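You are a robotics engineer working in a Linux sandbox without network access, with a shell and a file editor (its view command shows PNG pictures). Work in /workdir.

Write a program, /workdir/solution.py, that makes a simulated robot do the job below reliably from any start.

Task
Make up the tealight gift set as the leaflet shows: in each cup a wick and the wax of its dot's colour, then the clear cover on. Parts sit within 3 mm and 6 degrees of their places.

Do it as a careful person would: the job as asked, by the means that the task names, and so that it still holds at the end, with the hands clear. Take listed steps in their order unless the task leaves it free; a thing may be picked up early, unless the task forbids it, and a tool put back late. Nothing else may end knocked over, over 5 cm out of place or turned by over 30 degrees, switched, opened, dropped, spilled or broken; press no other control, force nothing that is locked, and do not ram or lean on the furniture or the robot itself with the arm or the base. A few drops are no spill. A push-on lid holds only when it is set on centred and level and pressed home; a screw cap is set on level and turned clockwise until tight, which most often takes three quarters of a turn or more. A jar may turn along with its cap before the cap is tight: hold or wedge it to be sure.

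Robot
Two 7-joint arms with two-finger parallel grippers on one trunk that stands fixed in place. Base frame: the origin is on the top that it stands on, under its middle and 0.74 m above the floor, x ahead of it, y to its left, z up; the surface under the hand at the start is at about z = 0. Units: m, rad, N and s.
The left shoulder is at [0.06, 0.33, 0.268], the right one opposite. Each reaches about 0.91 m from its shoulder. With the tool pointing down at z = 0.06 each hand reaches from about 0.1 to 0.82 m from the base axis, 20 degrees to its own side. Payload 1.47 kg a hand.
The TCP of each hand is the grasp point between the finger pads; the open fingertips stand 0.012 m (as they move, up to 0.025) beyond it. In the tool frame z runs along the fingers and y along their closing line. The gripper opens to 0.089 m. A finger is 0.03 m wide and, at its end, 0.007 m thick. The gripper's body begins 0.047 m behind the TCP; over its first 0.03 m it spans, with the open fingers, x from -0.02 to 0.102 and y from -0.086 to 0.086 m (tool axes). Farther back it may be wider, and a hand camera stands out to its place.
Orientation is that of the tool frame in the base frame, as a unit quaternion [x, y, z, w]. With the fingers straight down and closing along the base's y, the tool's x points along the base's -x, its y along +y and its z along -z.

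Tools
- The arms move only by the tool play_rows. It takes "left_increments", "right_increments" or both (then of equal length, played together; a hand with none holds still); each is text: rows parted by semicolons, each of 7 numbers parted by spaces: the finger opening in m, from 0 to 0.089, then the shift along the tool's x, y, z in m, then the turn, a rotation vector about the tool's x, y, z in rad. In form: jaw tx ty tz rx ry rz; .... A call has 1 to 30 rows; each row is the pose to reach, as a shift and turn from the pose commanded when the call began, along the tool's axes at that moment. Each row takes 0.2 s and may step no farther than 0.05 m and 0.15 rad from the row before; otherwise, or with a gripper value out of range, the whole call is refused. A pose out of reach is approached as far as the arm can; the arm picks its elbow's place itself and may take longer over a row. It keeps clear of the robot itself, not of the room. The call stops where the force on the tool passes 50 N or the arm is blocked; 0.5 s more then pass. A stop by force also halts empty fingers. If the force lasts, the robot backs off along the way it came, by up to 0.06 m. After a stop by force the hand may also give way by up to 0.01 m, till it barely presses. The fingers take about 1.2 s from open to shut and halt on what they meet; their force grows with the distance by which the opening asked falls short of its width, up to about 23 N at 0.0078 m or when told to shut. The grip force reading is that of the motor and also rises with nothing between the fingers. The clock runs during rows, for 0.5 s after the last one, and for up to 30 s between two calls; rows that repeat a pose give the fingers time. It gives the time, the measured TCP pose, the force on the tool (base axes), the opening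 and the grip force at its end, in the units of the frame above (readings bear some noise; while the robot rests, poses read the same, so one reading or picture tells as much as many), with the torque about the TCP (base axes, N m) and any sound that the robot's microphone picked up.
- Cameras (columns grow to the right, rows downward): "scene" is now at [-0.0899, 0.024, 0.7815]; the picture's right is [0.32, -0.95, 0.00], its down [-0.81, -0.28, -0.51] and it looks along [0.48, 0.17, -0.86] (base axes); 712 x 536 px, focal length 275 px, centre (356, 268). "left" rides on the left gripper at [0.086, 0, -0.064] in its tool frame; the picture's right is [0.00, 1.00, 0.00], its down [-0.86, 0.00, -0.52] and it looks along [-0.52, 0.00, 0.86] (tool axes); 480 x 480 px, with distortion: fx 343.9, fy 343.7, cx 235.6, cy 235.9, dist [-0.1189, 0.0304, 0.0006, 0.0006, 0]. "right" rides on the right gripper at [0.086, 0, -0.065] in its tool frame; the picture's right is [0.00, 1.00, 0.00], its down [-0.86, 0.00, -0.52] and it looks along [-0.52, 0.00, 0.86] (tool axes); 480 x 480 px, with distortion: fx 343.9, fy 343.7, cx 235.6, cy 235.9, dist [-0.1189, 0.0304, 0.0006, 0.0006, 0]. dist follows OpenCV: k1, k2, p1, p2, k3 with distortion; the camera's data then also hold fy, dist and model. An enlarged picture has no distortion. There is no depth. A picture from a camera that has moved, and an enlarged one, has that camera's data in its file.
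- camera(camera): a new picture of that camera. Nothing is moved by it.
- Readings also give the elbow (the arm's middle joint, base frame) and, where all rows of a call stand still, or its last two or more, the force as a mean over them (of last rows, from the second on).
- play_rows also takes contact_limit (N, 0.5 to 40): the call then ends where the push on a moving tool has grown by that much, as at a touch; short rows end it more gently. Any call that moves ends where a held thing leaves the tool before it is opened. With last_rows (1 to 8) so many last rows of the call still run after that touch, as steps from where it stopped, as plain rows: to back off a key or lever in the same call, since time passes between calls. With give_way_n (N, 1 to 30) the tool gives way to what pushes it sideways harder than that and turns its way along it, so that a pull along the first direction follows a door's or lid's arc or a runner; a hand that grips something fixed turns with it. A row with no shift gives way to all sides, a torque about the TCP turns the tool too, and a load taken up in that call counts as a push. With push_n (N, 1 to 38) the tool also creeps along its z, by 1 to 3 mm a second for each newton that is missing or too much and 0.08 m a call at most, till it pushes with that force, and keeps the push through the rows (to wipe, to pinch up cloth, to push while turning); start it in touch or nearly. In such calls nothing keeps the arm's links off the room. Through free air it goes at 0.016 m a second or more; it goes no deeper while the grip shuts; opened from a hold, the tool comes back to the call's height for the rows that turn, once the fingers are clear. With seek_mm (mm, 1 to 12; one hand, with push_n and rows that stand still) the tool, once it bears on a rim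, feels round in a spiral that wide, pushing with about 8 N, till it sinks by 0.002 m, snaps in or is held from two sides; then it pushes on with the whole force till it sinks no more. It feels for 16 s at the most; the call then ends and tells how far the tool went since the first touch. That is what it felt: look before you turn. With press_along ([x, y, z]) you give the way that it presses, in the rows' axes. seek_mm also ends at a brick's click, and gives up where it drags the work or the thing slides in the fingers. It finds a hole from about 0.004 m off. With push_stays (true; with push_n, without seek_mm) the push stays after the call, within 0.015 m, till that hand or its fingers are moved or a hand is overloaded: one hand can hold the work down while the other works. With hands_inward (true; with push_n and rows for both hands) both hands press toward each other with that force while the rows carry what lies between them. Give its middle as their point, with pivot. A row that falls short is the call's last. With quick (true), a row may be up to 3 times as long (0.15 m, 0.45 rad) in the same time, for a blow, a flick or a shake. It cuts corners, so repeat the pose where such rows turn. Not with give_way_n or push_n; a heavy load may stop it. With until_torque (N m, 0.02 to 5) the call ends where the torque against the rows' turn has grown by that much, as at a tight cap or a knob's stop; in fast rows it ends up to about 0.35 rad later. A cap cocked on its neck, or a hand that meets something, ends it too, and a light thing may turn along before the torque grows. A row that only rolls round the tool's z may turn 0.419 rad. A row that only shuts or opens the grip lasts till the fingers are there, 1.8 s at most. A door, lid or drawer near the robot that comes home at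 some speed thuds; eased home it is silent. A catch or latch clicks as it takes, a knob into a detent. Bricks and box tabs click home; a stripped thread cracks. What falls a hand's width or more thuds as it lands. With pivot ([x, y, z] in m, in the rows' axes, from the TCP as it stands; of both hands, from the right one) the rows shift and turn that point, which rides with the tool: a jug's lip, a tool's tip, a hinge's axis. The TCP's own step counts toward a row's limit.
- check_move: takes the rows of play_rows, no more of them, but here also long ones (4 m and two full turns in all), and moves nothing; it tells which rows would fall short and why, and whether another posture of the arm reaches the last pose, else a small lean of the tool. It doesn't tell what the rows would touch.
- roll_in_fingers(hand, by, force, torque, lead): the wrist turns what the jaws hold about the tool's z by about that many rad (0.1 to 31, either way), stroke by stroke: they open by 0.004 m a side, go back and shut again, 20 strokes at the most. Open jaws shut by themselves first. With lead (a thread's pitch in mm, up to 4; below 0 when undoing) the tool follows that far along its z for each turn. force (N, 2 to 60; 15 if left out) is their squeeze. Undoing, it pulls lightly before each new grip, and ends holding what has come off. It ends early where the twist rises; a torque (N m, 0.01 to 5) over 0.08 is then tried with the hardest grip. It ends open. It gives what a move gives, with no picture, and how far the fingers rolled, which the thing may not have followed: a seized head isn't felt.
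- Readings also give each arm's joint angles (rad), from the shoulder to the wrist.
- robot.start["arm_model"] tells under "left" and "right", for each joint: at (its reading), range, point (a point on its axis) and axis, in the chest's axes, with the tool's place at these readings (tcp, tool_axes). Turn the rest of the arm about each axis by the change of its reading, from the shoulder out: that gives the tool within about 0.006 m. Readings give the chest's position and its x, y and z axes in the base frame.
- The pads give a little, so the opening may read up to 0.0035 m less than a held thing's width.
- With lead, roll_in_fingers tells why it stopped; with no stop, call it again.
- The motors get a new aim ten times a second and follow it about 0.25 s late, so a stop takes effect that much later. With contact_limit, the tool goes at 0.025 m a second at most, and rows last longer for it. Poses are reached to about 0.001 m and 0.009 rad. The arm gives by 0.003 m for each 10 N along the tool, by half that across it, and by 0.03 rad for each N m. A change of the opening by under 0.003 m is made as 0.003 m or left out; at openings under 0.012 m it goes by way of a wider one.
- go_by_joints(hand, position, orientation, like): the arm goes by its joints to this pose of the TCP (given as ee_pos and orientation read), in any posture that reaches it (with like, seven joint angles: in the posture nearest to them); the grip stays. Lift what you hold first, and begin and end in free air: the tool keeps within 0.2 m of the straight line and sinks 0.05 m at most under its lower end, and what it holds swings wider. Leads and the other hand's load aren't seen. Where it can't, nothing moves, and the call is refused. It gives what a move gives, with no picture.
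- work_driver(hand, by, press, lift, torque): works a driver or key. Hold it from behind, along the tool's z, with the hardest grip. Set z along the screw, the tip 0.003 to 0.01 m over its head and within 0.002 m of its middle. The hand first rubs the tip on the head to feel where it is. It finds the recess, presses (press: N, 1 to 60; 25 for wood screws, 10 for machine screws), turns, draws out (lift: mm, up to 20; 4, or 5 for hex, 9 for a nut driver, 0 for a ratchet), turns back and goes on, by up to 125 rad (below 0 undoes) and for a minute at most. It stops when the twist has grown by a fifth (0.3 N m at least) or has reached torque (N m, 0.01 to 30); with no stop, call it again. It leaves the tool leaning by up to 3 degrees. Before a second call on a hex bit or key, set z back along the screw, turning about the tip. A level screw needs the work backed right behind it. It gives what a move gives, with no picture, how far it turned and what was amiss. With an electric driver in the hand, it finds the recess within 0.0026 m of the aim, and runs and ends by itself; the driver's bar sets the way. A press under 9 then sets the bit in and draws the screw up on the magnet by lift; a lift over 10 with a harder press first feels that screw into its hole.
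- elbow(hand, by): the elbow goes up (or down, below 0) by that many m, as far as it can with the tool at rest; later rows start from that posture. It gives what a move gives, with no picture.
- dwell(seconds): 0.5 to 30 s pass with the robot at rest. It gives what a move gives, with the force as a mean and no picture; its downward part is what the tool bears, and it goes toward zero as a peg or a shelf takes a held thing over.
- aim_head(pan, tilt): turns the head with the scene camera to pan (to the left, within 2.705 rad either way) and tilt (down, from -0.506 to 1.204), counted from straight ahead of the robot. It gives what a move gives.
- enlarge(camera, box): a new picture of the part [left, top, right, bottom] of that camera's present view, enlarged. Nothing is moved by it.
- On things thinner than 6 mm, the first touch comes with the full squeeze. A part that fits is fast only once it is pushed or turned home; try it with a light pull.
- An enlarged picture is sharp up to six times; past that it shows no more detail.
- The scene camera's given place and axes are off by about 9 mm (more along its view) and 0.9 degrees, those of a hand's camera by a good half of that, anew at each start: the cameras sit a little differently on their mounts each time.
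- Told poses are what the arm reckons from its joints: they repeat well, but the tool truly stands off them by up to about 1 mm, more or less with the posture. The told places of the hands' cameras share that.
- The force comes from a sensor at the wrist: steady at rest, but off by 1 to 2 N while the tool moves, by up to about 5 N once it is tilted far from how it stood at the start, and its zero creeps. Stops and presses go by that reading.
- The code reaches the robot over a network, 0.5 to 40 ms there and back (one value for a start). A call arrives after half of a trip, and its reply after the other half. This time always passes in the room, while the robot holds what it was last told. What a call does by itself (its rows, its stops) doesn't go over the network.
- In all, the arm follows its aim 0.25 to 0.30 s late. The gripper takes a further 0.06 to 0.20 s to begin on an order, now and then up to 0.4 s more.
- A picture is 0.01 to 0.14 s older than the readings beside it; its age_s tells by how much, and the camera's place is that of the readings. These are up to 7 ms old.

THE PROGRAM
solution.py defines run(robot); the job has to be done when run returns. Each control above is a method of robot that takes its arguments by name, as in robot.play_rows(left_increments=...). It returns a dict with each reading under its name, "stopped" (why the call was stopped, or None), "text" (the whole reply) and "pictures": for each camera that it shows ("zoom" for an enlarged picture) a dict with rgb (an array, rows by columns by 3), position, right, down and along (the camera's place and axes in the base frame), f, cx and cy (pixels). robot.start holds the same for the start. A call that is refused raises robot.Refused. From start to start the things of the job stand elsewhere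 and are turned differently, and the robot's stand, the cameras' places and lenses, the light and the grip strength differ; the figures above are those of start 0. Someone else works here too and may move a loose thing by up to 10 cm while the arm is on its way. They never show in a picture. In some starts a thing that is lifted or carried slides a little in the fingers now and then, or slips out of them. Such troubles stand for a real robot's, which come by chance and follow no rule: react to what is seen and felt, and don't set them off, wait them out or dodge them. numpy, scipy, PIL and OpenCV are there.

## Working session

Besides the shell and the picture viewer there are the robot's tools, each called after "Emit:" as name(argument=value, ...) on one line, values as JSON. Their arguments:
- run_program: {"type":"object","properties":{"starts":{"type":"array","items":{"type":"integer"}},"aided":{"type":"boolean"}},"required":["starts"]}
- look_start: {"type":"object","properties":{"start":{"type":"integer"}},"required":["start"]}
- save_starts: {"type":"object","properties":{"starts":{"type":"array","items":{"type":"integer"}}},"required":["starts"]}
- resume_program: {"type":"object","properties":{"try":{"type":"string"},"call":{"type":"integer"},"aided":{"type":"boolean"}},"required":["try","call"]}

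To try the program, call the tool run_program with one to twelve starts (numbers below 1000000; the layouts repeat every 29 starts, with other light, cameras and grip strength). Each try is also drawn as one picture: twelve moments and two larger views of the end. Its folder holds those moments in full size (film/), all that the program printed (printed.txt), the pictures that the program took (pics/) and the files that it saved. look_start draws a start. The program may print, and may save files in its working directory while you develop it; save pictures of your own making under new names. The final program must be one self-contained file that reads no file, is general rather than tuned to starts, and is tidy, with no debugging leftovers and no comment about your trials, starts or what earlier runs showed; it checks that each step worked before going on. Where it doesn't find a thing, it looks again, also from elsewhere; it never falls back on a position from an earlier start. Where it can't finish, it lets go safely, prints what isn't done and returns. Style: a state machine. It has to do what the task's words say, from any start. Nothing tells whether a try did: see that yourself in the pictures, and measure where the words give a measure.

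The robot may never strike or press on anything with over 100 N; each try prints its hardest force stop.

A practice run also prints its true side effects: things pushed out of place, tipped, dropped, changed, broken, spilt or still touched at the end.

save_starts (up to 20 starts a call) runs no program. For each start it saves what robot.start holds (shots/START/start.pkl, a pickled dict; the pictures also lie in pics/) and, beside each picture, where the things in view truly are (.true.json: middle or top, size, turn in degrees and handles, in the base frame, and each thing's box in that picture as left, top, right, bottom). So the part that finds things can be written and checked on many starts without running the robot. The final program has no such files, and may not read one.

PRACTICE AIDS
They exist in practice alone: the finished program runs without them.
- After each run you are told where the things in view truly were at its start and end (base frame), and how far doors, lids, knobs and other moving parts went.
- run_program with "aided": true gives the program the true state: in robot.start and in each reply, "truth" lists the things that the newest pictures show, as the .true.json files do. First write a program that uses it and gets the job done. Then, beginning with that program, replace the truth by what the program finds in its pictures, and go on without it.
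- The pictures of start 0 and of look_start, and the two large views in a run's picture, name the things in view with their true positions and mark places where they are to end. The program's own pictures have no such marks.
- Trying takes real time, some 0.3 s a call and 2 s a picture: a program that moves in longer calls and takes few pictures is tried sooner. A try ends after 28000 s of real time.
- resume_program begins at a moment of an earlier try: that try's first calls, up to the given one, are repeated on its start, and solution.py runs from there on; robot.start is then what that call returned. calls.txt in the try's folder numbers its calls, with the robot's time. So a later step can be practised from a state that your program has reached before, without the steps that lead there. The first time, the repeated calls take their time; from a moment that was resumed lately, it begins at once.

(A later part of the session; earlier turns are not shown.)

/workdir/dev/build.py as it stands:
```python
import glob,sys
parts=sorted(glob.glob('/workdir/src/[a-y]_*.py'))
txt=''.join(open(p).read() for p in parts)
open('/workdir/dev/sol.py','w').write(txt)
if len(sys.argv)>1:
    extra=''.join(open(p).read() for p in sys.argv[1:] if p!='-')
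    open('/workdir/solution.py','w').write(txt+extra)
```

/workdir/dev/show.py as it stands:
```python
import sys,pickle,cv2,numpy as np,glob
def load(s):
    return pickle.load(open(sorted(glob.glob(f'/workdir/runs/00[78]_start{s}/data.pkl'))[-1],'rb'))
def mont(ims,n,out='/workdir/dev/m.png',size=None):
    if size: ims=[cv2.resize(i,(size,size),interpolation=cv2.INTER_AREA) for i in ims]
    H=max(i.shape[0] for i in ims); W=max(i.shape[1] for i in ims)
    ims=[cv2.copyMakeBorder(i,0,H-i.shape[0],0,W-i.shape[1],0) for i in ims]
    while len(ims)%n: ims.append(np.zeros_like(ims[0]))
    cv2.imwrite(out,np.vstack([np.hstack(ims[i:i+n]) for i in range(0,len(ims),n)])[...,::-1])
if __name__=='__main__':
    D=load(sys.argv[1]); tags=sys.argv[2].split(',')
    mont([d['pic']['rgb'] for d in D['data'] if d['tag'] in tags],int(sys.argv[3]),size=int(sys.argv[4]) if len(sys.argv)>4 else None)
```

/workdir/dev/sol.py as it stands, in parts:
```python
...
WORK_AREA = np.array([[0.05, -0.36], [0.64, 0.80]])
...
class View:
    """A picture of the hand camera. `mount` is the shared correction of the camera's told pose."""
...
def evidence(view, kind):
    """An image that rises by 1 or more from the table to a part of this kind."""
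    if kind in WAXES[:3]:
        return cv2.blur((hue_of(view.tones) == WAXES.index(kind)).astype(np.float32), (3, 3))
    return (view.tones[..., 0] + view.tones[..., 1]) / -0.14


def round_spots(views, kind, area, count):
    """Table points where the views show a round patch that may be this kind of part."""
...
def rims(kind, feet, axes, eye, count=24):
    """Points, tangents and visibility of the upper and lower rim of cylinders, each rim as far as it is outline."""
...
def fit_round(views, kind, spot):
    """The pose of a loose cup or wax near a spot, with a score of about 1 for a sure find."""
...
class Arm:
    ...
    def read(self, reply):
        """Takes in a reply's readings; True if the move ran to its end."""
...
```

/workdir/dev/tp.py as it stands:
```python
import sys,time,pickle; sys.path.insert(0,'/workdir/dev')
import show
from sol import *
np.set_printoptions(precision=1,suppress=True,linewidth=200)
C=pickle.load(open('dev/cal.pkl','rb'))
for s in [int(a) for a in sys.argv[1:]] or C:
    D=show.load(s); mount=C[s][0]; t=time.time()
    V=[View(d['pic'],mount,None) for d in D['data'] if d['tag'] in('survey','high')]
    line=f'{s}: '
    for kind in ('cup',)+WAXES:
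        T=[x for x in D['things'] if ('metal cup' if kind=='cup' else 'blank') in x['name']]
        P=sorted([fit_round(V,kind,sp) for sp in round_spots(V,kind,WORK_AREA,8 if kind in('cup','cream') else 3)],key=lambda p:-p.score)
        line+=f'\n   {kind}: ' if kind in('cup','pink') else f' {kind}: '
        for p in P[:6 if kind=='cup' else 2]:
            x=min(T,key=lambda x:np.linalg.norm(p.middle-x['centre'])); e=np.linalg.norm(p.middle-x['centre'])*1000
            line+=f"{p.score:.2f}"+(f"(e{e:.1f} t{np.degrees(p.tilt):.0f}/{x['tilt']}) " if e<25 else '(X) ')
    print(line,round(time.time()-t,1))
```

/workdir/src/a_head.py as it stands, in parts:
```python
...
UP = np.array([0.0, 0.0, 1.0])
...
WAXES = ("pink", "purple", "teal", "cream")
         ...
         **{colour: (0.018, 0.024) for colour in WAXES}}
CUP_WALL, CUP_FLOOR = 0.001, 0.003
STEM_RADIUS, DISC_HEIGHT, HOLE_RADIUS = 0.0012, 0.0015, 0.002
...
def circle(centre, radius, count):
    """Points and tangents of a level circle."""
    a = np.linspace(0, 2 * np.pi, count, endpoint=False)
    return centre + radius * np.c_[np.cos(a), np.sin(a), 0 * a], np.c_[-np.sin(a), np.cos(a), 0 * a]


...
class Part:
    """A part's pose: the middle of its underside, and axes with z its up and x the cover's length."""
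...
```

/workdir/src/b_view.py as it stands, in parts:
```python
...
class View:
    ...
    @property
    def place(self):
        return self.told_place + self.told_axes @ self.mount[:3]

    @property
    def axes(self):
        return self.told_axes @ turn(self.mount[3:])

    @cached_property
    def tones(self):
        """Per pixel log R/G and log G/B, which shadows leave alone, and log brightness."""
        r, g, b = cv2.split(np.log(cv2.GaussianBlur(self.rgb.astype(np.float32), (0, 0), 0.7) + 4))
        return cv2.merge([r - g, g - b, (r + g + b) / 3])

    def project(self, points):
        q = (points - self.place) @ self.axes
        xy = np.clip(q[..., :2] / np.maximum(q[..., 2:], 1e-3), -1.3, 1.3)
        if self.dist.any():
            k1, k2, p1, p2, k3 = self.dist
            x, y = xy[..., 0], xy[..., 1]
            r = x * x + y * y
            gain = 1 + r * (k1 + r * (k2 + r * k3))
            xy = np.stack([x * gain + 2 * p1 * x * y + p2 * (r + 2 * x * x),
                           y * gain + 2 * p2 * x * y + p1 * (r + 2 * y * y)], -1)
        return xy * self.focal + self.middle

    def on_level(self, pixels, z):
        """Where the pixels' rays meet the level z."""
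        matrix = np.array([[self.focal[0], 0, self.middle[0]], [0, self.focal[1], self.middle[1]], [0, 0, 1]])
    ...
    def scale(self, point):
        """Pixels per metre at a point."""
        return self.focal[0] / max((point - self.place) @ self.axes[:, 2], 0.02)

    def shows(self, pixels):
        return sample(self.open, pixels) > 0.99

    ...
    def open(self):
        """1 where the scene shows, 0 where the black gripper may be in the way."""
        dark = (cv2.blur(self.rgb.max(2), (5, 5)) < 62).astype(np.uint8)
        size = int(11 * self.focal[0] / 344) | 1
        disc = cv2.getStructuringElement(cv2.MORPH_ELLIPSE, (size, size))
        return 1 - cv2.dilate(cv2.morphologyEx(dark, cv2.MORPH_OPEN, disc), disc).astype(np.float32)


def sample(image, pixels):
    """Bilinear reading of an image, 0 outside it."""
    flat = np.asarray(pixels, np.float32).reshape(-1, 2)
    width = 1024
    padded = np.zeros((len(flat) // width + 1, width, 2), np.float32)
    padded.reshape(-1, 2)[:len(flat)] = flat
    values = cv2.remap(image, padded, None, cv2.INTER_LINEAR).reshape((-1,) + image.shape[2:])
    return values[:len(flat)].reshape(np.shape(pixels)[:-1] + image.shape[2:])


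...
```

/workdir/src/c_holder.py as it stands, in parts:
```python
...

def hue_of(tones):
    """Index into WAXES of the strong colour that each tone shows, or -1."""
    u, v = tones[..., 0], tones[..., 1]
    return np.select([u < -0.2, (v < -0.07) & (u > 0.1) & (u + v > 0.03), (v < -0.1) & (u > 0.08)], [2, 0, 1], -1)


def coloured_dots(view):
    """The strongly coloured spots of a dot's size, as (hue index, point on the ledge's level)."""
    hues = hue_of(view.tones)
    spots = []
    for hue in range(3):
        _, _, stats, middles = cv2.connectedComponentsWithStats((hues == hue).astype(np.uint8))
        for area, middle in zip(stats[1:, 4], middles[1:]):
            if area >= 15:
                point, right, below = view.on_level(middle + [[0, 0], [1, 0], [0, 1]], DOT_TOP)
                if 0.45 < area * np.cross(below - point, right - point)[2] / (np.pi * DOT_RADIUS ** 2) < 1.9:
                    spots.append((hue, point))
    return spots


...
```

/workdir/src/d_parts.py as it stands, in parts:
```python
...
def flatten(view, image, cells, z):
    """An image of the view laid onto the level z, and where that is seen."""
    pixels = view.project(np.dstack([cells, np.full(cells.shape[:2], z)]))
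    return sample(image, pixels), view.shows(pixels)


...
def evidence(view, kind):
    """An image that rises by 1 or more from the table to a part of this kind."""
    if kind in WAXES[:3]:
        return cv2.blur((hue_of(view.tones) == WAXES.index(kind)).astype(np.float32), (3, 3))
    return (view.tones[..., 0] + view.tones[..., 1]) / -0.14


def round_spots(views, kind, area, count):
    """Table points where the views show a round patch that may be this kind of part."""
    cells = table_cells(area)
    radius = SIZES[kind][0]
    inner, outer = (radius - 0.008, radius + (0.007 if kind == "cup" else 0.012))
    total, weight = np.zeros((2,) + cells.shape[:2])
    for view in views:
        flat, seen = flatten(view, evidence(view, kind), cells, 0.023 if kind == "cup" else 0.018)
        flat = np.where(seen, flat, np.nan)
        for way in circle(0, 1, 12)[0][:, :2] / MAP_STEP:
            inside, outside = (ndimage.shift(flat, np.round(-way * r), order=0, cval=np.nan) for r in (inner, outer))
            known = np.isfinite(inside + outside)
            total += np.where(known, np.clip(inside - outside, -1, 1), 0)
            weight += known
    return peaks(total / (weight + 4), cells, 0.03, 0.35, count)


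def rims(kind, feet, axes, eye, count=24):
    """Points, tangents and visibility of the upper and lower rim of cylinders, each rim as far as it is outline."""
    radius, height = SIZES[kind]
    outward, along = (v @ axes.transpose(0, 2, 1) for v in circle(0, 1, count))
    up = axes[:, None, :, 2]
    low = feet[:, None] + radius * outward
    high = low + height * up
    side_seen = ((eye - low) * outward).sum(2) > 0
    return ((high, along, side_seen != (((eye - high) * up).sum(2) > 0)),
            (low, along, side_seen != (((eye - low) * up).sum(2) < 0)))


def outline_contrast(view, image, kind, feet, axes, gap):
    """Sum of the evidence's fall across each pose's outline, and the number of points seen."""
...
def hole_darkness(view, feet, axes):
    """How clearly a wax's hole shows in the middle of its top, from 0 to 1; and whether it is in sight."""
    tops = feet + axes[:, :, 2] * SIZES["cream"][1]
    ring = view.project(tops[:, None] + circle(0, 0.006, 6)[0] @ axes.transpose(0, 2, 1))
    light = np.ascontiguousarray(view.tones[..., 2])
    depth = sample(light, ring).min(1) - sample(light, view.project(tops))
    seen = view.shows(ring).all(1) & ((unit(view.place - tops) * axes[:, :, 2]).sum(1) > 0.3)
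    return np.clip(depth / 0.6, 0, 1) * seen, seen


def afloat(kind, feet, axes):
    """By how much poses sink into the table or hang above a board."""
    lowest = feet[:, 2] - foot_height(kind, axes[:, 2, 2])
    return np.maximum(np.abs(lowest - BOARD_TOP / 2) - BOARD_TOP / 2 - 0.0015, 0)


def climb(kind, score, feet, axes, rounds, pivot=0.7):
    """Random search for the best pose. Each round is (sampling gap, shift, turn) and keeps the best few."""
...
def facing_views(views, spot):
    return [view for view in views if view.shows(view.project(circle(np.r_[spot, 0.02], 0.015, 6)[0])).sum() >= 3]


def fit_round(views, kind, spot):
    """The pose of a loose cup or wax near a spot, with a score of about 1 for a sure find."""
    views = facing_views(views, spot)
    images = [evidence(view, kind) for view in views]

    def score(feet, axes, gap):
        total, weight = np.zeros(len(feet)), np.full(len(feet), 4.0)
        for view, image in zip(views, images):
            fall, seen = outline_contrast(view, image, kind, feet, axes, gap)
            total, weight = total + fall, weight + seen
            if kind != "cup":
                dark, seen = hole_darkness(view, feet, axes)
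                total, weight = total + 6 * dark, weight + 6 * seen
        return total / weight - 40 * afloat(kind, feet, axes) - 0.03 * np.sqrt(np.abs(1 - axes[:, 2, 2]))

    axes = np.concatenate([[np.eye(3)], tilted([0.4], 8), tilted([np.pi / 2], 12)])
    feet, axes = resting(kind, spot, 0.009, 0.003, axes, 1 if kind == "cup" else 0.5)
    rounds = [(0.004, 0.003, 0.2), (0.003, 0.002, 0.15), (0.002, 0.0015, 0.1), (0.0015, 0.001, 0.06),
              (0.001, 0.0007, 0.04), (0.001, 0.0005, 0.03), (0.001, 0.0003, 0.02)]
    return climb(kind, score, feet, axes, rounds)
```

```bash
cd /workdir; python3 - <<'E'
p='src/d_parts.py'; t=open(p).read()
t=t.replace('''    if kind in WAXES[:3]:
        return cv2.blur((hue_of(view.tones) == WAXES.index(kind)).astype(np.float32), (3, 3))
    return (view.tones[..., 0] + view.tones[..., 1]) / -0.14
''','''    if kind in WAXES[:3]:
        return cv2.blur((view.hues == WAXES.index(kind)).astype(np.float32), (3, 3)) * 2
    return np.where(view.hues < 0, view.warmth, 0.6) / -0.14
''')
t=t.replace('''    return [view for view in views if view.shows(view.project(circle(np.r_[spot, 0.02], 0.015, 6)[0])).sum() >= 3]
''','''    """The few views that show most of a spot."""
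    ring = circle(np.r_[spot, 0.02], 0.025, 8)[0]
    shown = [view.shows(view.project(ring)).sum() * view.scale(ring[0]) ** 0.5 for view in views]
    return [views[i] for i in np.argsort(shown)[::-1][:4] if shown[i] > 0.3 * max(shown)]
''')
t=t.replace('''        total, weight = np.zeros(len(feet)), np.full(len(feet), 4.0)
        for view, image in zip(views, images):
            fall, seen = outline_contrast(view, image, kind, feet, axes, gap)
            total, weight = total + fall, weight + seen
            if kind != "cup":
                dark, seen = hole_darkness(view, feet, axes)
                total, weight = total + 6 * dark, weight + 6 * seen
        return total / weight - 40 * afloat(kind, feet, axes) - 0.03 * np.sqrt(np.abs(1 - axes[:, 2, 2]))
''','''        fall, seen = np.sum([outline_contrast(view, image, kind, feet, axes, gap)
                             for view, image in zip(views, images)], 0)
        total = fall / (np.maximum(seen, 36) + 4)
        if kind != "cup":
            dark, seen = np.sum([hole_darkness(view, feet, axes) for view in views], 0)
            total *= 1 - min(0.0004 / gap, 0.4) * (1 - dark / np.maximum(seen, 1))
        return total - 40 * afloat(kind, feet, axes) - 0.03 * np.sqrt(np.abs(1 - axes[:, 2, 2]))
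''')
t=t.replace('''    light = np.ascontiguousarray(view.tones[..., 2])
    depth = sample(light, ring).min(1) - sample(light, view.project(tops))''','''    depth = sample(view.light, ring).min(1) - sample(view.light, view.project(tops))''')
t=t.replace('''    views = facing_views(views, spot)
    images''','''    views = facing_views(views, spot)
    if not views:
        return Part(kind, np.r_[spot, 0])
    images''')
open(p,'w').write(t)
p='src/b_view.py'; t=open(p).read()
t=t.replace('''    def project(self, points):''','''    @cached_property
    def warmth(self):
        return self.tones[..., 0] + self.tones[..., 1]

    @cached_property
    def light(self):
        return self.tones[..., 2].copy()

    @cached_property
    def hues(self):
        return hue_of(self.tones)

    def project(self, points):''')
t=t.replace('''def sample(image''','''def hue_of(tones):
    """Index into WAXES of the strong colour that each tone shows, or -1."""
    u, v = tones[..., 0], tones[..., 1]
    return np.select([u < -0.2, (v < -0.07) & (u > 0.1) & (u + v > 0.03), (v < -0.1) & (u > 0.08)],
                     [2, 0, 1], -1).astype(np.int8)


def sample(image''')
open(p,'w').write(t)
p='src/c_holder.py'; t=open(p).read()
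a=t.index('def hue_of'); b=t.index('def coloured_dots'); t=t[:a]+t[b:]
t=t.replace("    hues = hue_of(view.tones)\n","").replace("(hues == hue)","(view.hues == hue)")
open(p,'w').write(t)
p='dev/tp.py'; t=open(p).read()
t=t.replace("else '(X) ')","else f'(X{(p.middle*1000).round().astype(int).tolist()}t{np.degrees(p.tilt):.0f}) '.replace(', ',','))")
t=t.replace("        for p in P[:6 if kind=='cup' else 2]:","        for p in [p for p in P[:6 if kind=='cup' else 2] if p.score>0.45]:")
open(p,'w').write(t)
E
python3 dev/build.py; python3 dev/tp.py
```

```text
1: 
   cup: 1.10(e1.2 t1/0) 1.08(e1.2 t2/0) 1.08(e1.0 t2/0) 1.06(e1.2 t2/0) 0.87(X[314,-206,19]t13) 0.66(X[260,-175,19]t6) 
   pink: 0.65(e4.4 t23/0)  purple: 0.54(e3.4 t23/28)  teal: 0.65(e1.1 t8/0)  cream: 0.92(e1.3 t2/0) 0.67(X[415,343,26]t33)  12.2
9: 
   cup: 1.07(e1.7 t2/0) 1.07(e1.8 t3/0) 1.04(e2.1 t1/0) 1.01(e1.1 t2/0) 0.86(X[261,-204,22]t11) 0.48(X[487,-70,23]t82) 
   pink: 0.78(e1.8 t18/22)  purple: 0.77(e2.7 t19/22)  teal: 0.85(e2.1 t8/0)  cream: 0.81(e2.6 t6/0) 0.70(X[391,298,26]t32)  15.5
10: 
   cup: 1.10(e2.2 t4/0) 1.10(e1.5 t1/0) 1.08(e1.8 t1/0) 0.99(e1.8 t26/24) 0.77(X[269,-49,20]t11) 0.58(X[268,12,19]t13) 
   pink: 0.62(e0.5 t9/0)  purple: 0.61(e2.8 t10/0)  teal: 0.82(e2.3 t10/0)  cream: 0.90(e2.2 t1/0) 0.72(X[164,374,23]t34)  11.7
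11: 
   cup: 1.10(e2.3 t2/0) 1.10(e2.0 t2/0) 1.06(e2.5 t1/0) 1.01(e1.9 t20/20) 0.81(X[200,-76,22]t10) 0.73(X[267,-77,19]t14) 
   pink: 0.74(e2.7 t26/29) 0.67(e2.3 t5/0)  purple: 0.63(e2.4 t0/0)  teal: 0.84(e3.0 t13/0)  cream: 0.85(e3.7 t8/0) 0.63(X[346,535,26]t34)  11.9
13: 
   cup: 1.10(e1.2 t0/0) 1.05(e1.4 t2/0) 1.04(e1.9 t3/0) 0.98(e1.4 t22/23) 0.84(X[276,-108,21]t13) 0.73(X[232,-38,17]t17) 
   pink: 0.75(e2.6 t31/24) 0.71(e2.0 t33/29)  purple: 0.60(e3.0 t25/29)  teal: 0.83(e3.1 t13/0)  cream: 0.96(e2.8 t5/0) 0.92(e2.6 t1/0)  10.2
15: 
   cup: 1.10(e0.9 t0/0) 1.06(e1.1 t3/0) 1.05(e0.8 t2/0) 1.02(e0.5 t2/0) 0.83(X[280,-16,21]t12) 0.69(X[341,-29,20]t7) 
   pink: 0.67(e2.9 t9/0) 0.63(e3.0 t4/0)  purple: 0.65(e2.0 t12/0)  teal: 0.92(e1.6 t19/17)  cream: 0.82(e1.8 t9/0) 0.62(X[388,399,18]t26)  11.5
21: 
   cup: 1.10(e2.0 t1/0) 1.08(e1.6 t3/0) 1.05(e1.4 t4/0) 1.04(e1.6 t2/0) 0.80(X[273,-56,20]t14) 0.75(X[210,-9,19]t11) 
   pink: 0.74(e1.4 t2/0) 0.63(e3.1 t18/0)  purple: 0.62(e2.4 t12/0)  teal: 0.75(e2.7 t6/0)  cream: 0.93(e1.8 t2/0) 0.70(X[171,482,25]t36)  9.1
22: 
   cup: 1.07(e1.2 t0/0) 1.03(e1.5 t19/18) 1.03(e1.7 t4/0) 0.97(e1.6 t26/27) 0.73(X[173,-3,20]t21) 0.71(X[267,-97,20]t12) 
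   pink: 0.62(e1.0 t5/0) 0.62(e2.3 t5/0)  purple: 0.62(e1.5 t11/0)  teal: 0.71(e3.1 t8/0)  cream: 0.77(e2.0 t20/20) 0.62(X[374,387,29]t32)  10.1
24: 
   cup: 1.08(e2.2 t2/0) 1.08(e1.5 t3/0) 1.07(e2.3 t2/0) 1.07(e1.8 t2/0) 0.92(X[260,-85,22]t12) 
   pink: 0.59(e2.9 t2/0) 0.54(e1.6 t10/0)  purple: 0.64(e2.8 t5/0)  teal: 0.84(e2.1 t5/0)  cream: 0.84(e1.7 t2/0) 0.69(X[289,413,28]t31)  11.1
25: 
   cup: 1.10(e1.3 t2/0) 1.09(e1.2 t1/0) 1.09(e1.2 t3/0) 1.03(e1.2 t2/0) 0.90(X[269,-137,20]t11) 0.81(X[273,-223,26]t18) 
   pink: 0.52(e6.6 t33/0)  purple: 0.59(e1.8 t37/30)  teal: 0.87(e2.3 t11/0)  cream: 0.96(e2.4 t1/0) 0.90(e1.5 t2/0)  11.4
27: 
   cup: 1.08(e1.2 t3/0) 1.06(e1.0 t3/0) 1.04(e1.7 t2/0) 1.04(e1.8 t3/0) 0.80(X[303,-3,20]t12) 0.77(X[249,6,19]t14) 
   pink: 0.66(e1.2 t10/0)  purple: 0.63(e2.9 t9/0)  teal: 0.73(e1.9 t8/0)  cream: 0.94(e1.3 t1/0) 0.72(X[226,425,28]t38)  9.2
28: 
   cup: 1.08(e2.5 t0/0) 1.01(e3.1 t5/0) 1.00(e2.4 t1/0) 0.92(e3.8 t28/28) 0.81(X[235,-174,20]t10) 0.73(X[305,-179,20]t16) 
   pink: 0.67(e3.8 t6/0) 0.57(e3.6 t9/0)  purple:  teal: 0.84(e4.3 t8/0)  cream: 0.81(e3.2 t5/0) 0.70(e3.4 t3/0)  12.3
```

```bash
cd /workdir; cat > dev/dbg.py <<'E'
import sys,time,pickle; sys.path.insert(0,'/workdir/dev')
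import show
from sol import *
np.set_printoptions(precision=4,suppress=True,linewidth=200)
def crop(v,centre,pts=(),half=0.04,img=None,size=240):
    c=v.project(np.array(centre)); h=half*v.scale(np.array(centre)); k=size/(2*h)
    M=np.array([[k,0,size/2-k*c[0]],[0,k,size/2-k*c[1]]])
    im=cv2.warpAffine(v.rgb if img is None else np.dstack([np.clip(img,0,255)]*3).astype(np.uint8),M,(size,size),flags=cv2.INTER_LINEAR)
    for P,col in pts:
        if len(P):
            for u in v.project(np.array(P))*k+M[:,2]:
                if (u>=0).all() and (u<size-1).all(): im[int(u[1]):int(u[1])+2,int(u[0]):int(u[0])+2]=col
    return im
def rimpts(p,v):
    a,b=rims(p.kind,p.foot[None],p.axes[None],v.place)
    return np.vstack([a[0][0] if p.kind=='cup' else a[0][a[2]],b[0][b[2]],[p.top]])
E
python3 - <<'E'
import sys; sys.path.insert(0,'dev')
from dbg import *
C=pickle.load(open('dev/cal.pkl','rb')); ims=[]
for s,kind in [(28,'purple'),(25,'pink'),(1,'pink'),(11,'teal')]:
    D=show.load(s); V=[View(d['pic'],C[s][0],None) for d in D['data'] if d['tag'] in('survey','high')]
    sp=round_spots(V,kind,WORK_AREA,3)[0]; p=fit_round(V,kind,sp); vs=facing_views(V,sp); vs=(vs*4)[:4]
    ims+=[crop(v,p.middle,[(rimpts(p,v),(0,255,0))]) for v in vs]+[crop(v,p.middle,[(rimpts(p,v),(0,255,0))],img=evidence(v,kind)*60+100*v.open) for v in vs]
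show.mont(ims,8)
E
```

```text
(no output)
```

View /workdir/dev/m.png

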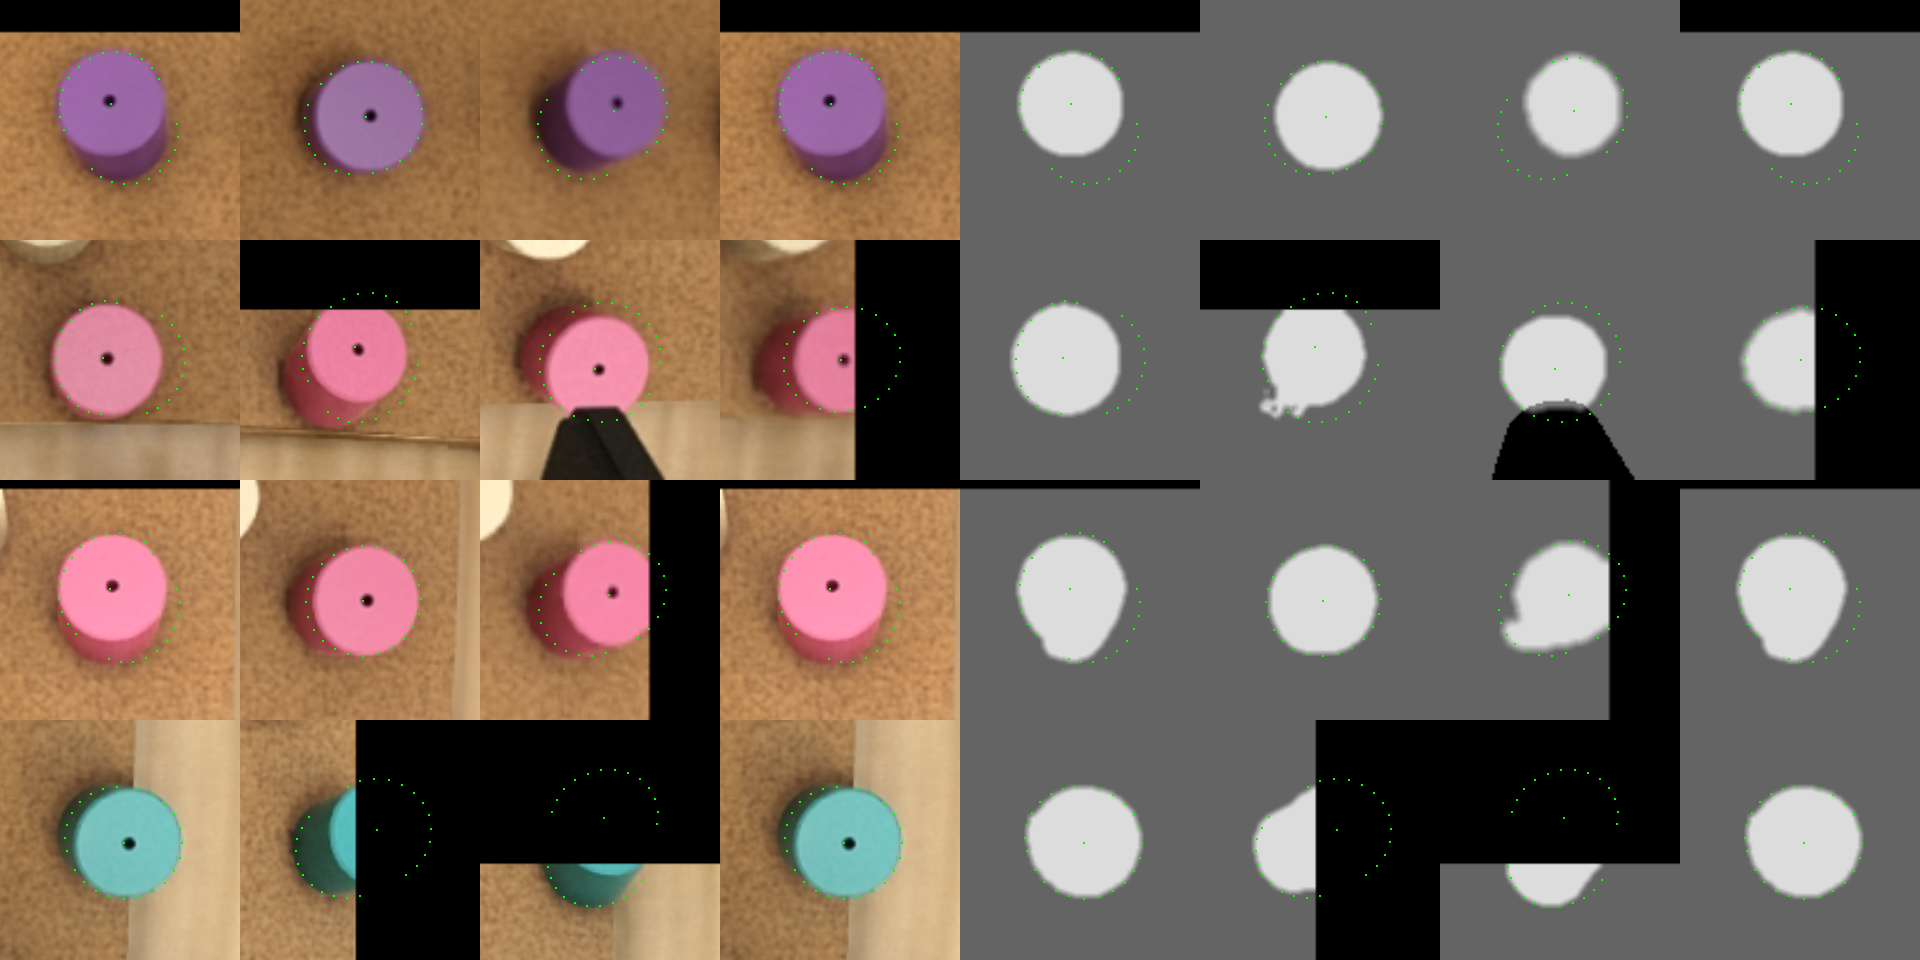

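```bash
cd /workdir; python3 - <<'E'
p='src/d_parts.py'; t=open(p).read()
t=t.replace('''        return cv2.blur((view.hues == WAXES.index(kind)).astype(np.float32), (3, 3)) * 2
    return np.where(view.hues < 0, view.warmth, 0.6) / -0.14
''','''        return view.tint / (-0.25 if kind == "teal" else 0.25)
    return (view.warmth + 3 * cv2.dilate(np.maximum(np.abs(view.tint) - 0.15, 0), np.ones((5, 5)))) / -0.14
''')
t=t.replace('''        flat, seen = flatten(view, evidence(view, kind), cells, 0.023 if kind == "cup" else 0.018)
''','''        image = (view.hues == WAXES.index(kind)).astype(np.float32) if kind in WAXES[:3] else evidence(view, kind)
        flat, seen = flatten(view, image, cells, 0.023)
''')
t=t.replace("    high = low + height * up\n","    high = low + (height - (kind in WAXES) * WAX_CHAMFER) * up\n")
t=t.replace('''    return np.clip(depth / 0.6, 0, 1) * seen, seen
''','''    return np.clip(depth / 0.6, 0, 1) * seen, seen


def colour_at(views, point):
    """The name of the colour that the views show round a point; cream stands for any pale one."""
    pixels = [view.project(circle(point, 0.004, 8)[0]) for view in views]
    tones = np.concatenate([sample(view.tones, p)[view.shows(p)] for view, p in zip(views, pixels)])
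    return WAXES[hue_of(np.median(tones, 0))] if len(tones) else None
''')
t=t.replace('''    return climb(kind, score, feet, axes, rounds)
''','''    part = climb(kind, score, feet, axes, rounds)
    if kind in WAXES and colour_at(views, part.middle + UP * 0.012) != kind:
        part.score = 0.0
    return part
''')
open(p,'w').write(t)
p='src/a_head.py'; t=open(p).read()
t=t.replace("CUP_WALL, CUP_FLOOR = 0.001, 0.003","CUP_WALL, CUP_FLOOR, WAX_CHAMFER = 0.001, 0.003, 0.001")
open(p,'w').write(t)
p='src/b_view.py'; t=open(p).read()
t=t.replace('''    @cached_property
    def light(self):''','''    @cached_property
    def tint(self):
        """About 0 for wood, cork, grey and cream; high for pink and purple, low for teal."""
        return self.tones[..., 0] - 0.6 * self.tones[..., 1]

    @cached_property
    def light(self):''')
open(p,'w').write(t)
E
python3 dev/build.py; python3 dev/tp.py
```

```text
1: 
   cup: 1.10(e1.2 t1/0) 1.08(e1.2 t2/0) 1.08(e0.9 t4/0) 1.06(e1.2 t2/0) 0.87(X[315,-207,20]t12) 
   pink: 0.99(e2.0 t1/0)  purple: 0.99(e1.2 t28/28)  teal: 0.83(e1.4 t2/0)  cream: 0.93(e1.3 t1/0) 0.70(X[252,239,29]t34)  12.1
9: 
   cup: 1.07(e1.7 t2/0) 1.07(e1.8 t3/0) 1.04(e1.9 t0/0) 1.01(e1.1 t2/0) 0.86(X[261,-204,22]t11) 
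   pink: 0.99(e1.6 t21/22)  purple: 0.99(e1.6 t24/22)  teal: 0.94(e2.2 t4/0)  cream: 0.80(e2.2 t4/0) 0.70(X[391,298,25]t28)  12.2
10: 
   cup: 1.10(e2.2 t3/0) 1.10(e1.6 t0/0) 1.08(e2.1 t2/0) 1.00(e1.9 t25/24) 0.95(X[291,-275,29]t30) 0.76(X[269,-48,20]t12) 
   pink: 1.01(e2.3 t1/0)  purple: 0.96(e2.4 t1/0)  teal: 0.95(e1.7 t3/0)  cream: 0.90(e2.5 t2/0) 0.72(X[251,460,28]t29)  9.7
11: 
   cup: 1.10(e2.2 t2/0) 1.10(e1.9 t3/0) 1.06(e2.5 t3/0) 1.01(e2.1 t19/20) 0.93(X[290,-276,26]t31) 0.81(X[200,-75,23]t12) 
   pink: 1.01(e2.3 t28/29)  purple: 0.98(e2.3 t3/0)  teal: 0.93(e2.8 t4/0)  cream: 0.87(e2.3 t11/0) 0.63(X[345,535,26]t33)  10.4
13: 
   cup: 1.10(e1.2 t1/0) 1.04(e1.3 t2/0) 1.04(e1.8 t3/0) 0.98(e1.2 t23/23) 0.85(X[276,-109,21]t12) 
   pink: 0.98(e1.3 t25/24)  purple: 0.99(e2.3 t27/29)  teal: 0.95(e2.7 t2/0)  cream: 0.93(e2.7 t0/0) 0.67(X[307,475,28]t35)  11.7
15: 
   cup: 1.09(e0.7 t3/0) 1.06(e1.2 t2/0) 1.05(e0.8 t2/0) 1.02(e0.5 t2/0) 0.90(X[344,-222,28]t34) 0.83(X[280,-16,21]t11) 
   pink: 1.00(e2.4 t2/0)  purple: 0.99(e2.2 t2/0)  teal: 0.96(e1.8 t18/17)  cream: 0.83(e2.1 t9/0) 0.65(X[388,399,18]t27)  15.7
21: 
   cup: 1.10(e2.0 t0/0) 1.08(e1.7 t2/0) 1.05(e1.5 t5/0) 1.04(e1.5 t0/0) 0.94(X[290,-277,22]t31) 0.80(X[273,-55,20]t13) 
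   pink: 1.00(e2.0 t2/0)  purple: 0.98(e1.7 t4/0)  teal: 0.86(e1.7 t1/0)  cream: 0.94(e1.9 t2/0) 0.68(X[171,482,27]t35)  13.8
22: 
   cup: 1.07(e1.2 t1/0) 1.03(e1.5 t19/18) 1.03(e1.7 t3/0) 0.97(e1.4 t27/27) 0.73(X[173,-3,20]t21) 0.53(X[368,696,29]t39) 
   pink: 1.01(e1.7 t1/0)  purple: 0.99(e2.7 t3/0)  teal: 0.86(e2.8 t4/0)  cream: 0.78(e2.4 t23/20) 0.60(X[374,387,28]t31)  14.6
24: 
   cup: 1.08(e1.6 t3/0) 1.08(e2.2 t2/0) 1.07(e2.2 t2/0) 1.07(e1.9 t3/0) 0.92(X[260,-84,23]t13) 0.91(X[344,-272,28]t38) 
   pink: 1.00(e2.3 t0/0)  purple: 0.96(e2.2 t3/0)  teal: 0.94(e2.1 t1/0)  cream: 0.82(e1.3 t3/0) 0.71(X[290,413,27]t34)  9.4
25: 
   cup: 1.10(e1.2 t2/0) 1.09(e1.2 t1/0) 1.09(e1.3 t2/0) 1.03(e1.3 t2/0) 0.89(X[270,-137,20]t11) 0.53(X[273,175,23]t96) 
   pink: 0.99(e1.1 t5/0)  purple: 0.89(e1.6 t28/30)  teal: 0.95(e1.6 t8/0)  cream: 0.91(e1.5 t2/0) 0.71(X[227,274,26]t28)  10.2
27: 
   cup: 1.08(e1.3 t3/0) 1.06(e1.1 t2/0) 1.04(e1.8 t2/0) 1.04(e1.8 t3/0) 0.92(X[342,-277,25]t42) 0.80(X[303,-3,20]t12) 
   pink: 1.01(e1.6 t1/0)  purple: 0.98(e1.5 t1/0)  teal: 0.96(e2.6 t5/0)  cream: 0.95(e1.6 t2/0) 0.78(X[225,425,27]t38)  11.8
28: 
   cup: 1.08(e2.6 t0/0) 1.00(e3.2 t5/0) 1.00(e2.4 t1/0) 0.92(e3.6 t29/28) 0.79(X[232,-177,18]t35) 
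   pink: 0.94(e3.8 t1/0)  purple: 0.93(e3.7 t2/0)  teal: 0.94(e3.5 t3/0)  cream: 0.82(e3.5 t7/0) 0.65(X[376,405,27]t27)  9.7
```

```bash
cd /workdir; python3 - <<'E'
import sys; sys.path.insert(0,'dev')
from dbg import *
ims=[]
for run,tags in [('009_start8',[('cup high',2),('wax high',0),('wick high',0),('wick done',0)]),('009_start20',[('cup high',0),('wax high',1),('wick high',1),('cup done',0)])]:
    D=pickle.load(open(f'runs/{run}/data.pkl','rb'))['data']
    for t,i in tags:
        im=[d['pic']['rgb'] for d in D if d['tag']==t][i]
        ims.append(cv2.resize(im[30:290,130:390] if 'done' not in t else im[0:260,130:390],(480,480),interpolation=cv2.INTER_CUBIC))
show.mont(ims,4)
E
```

```text
(no output)
```

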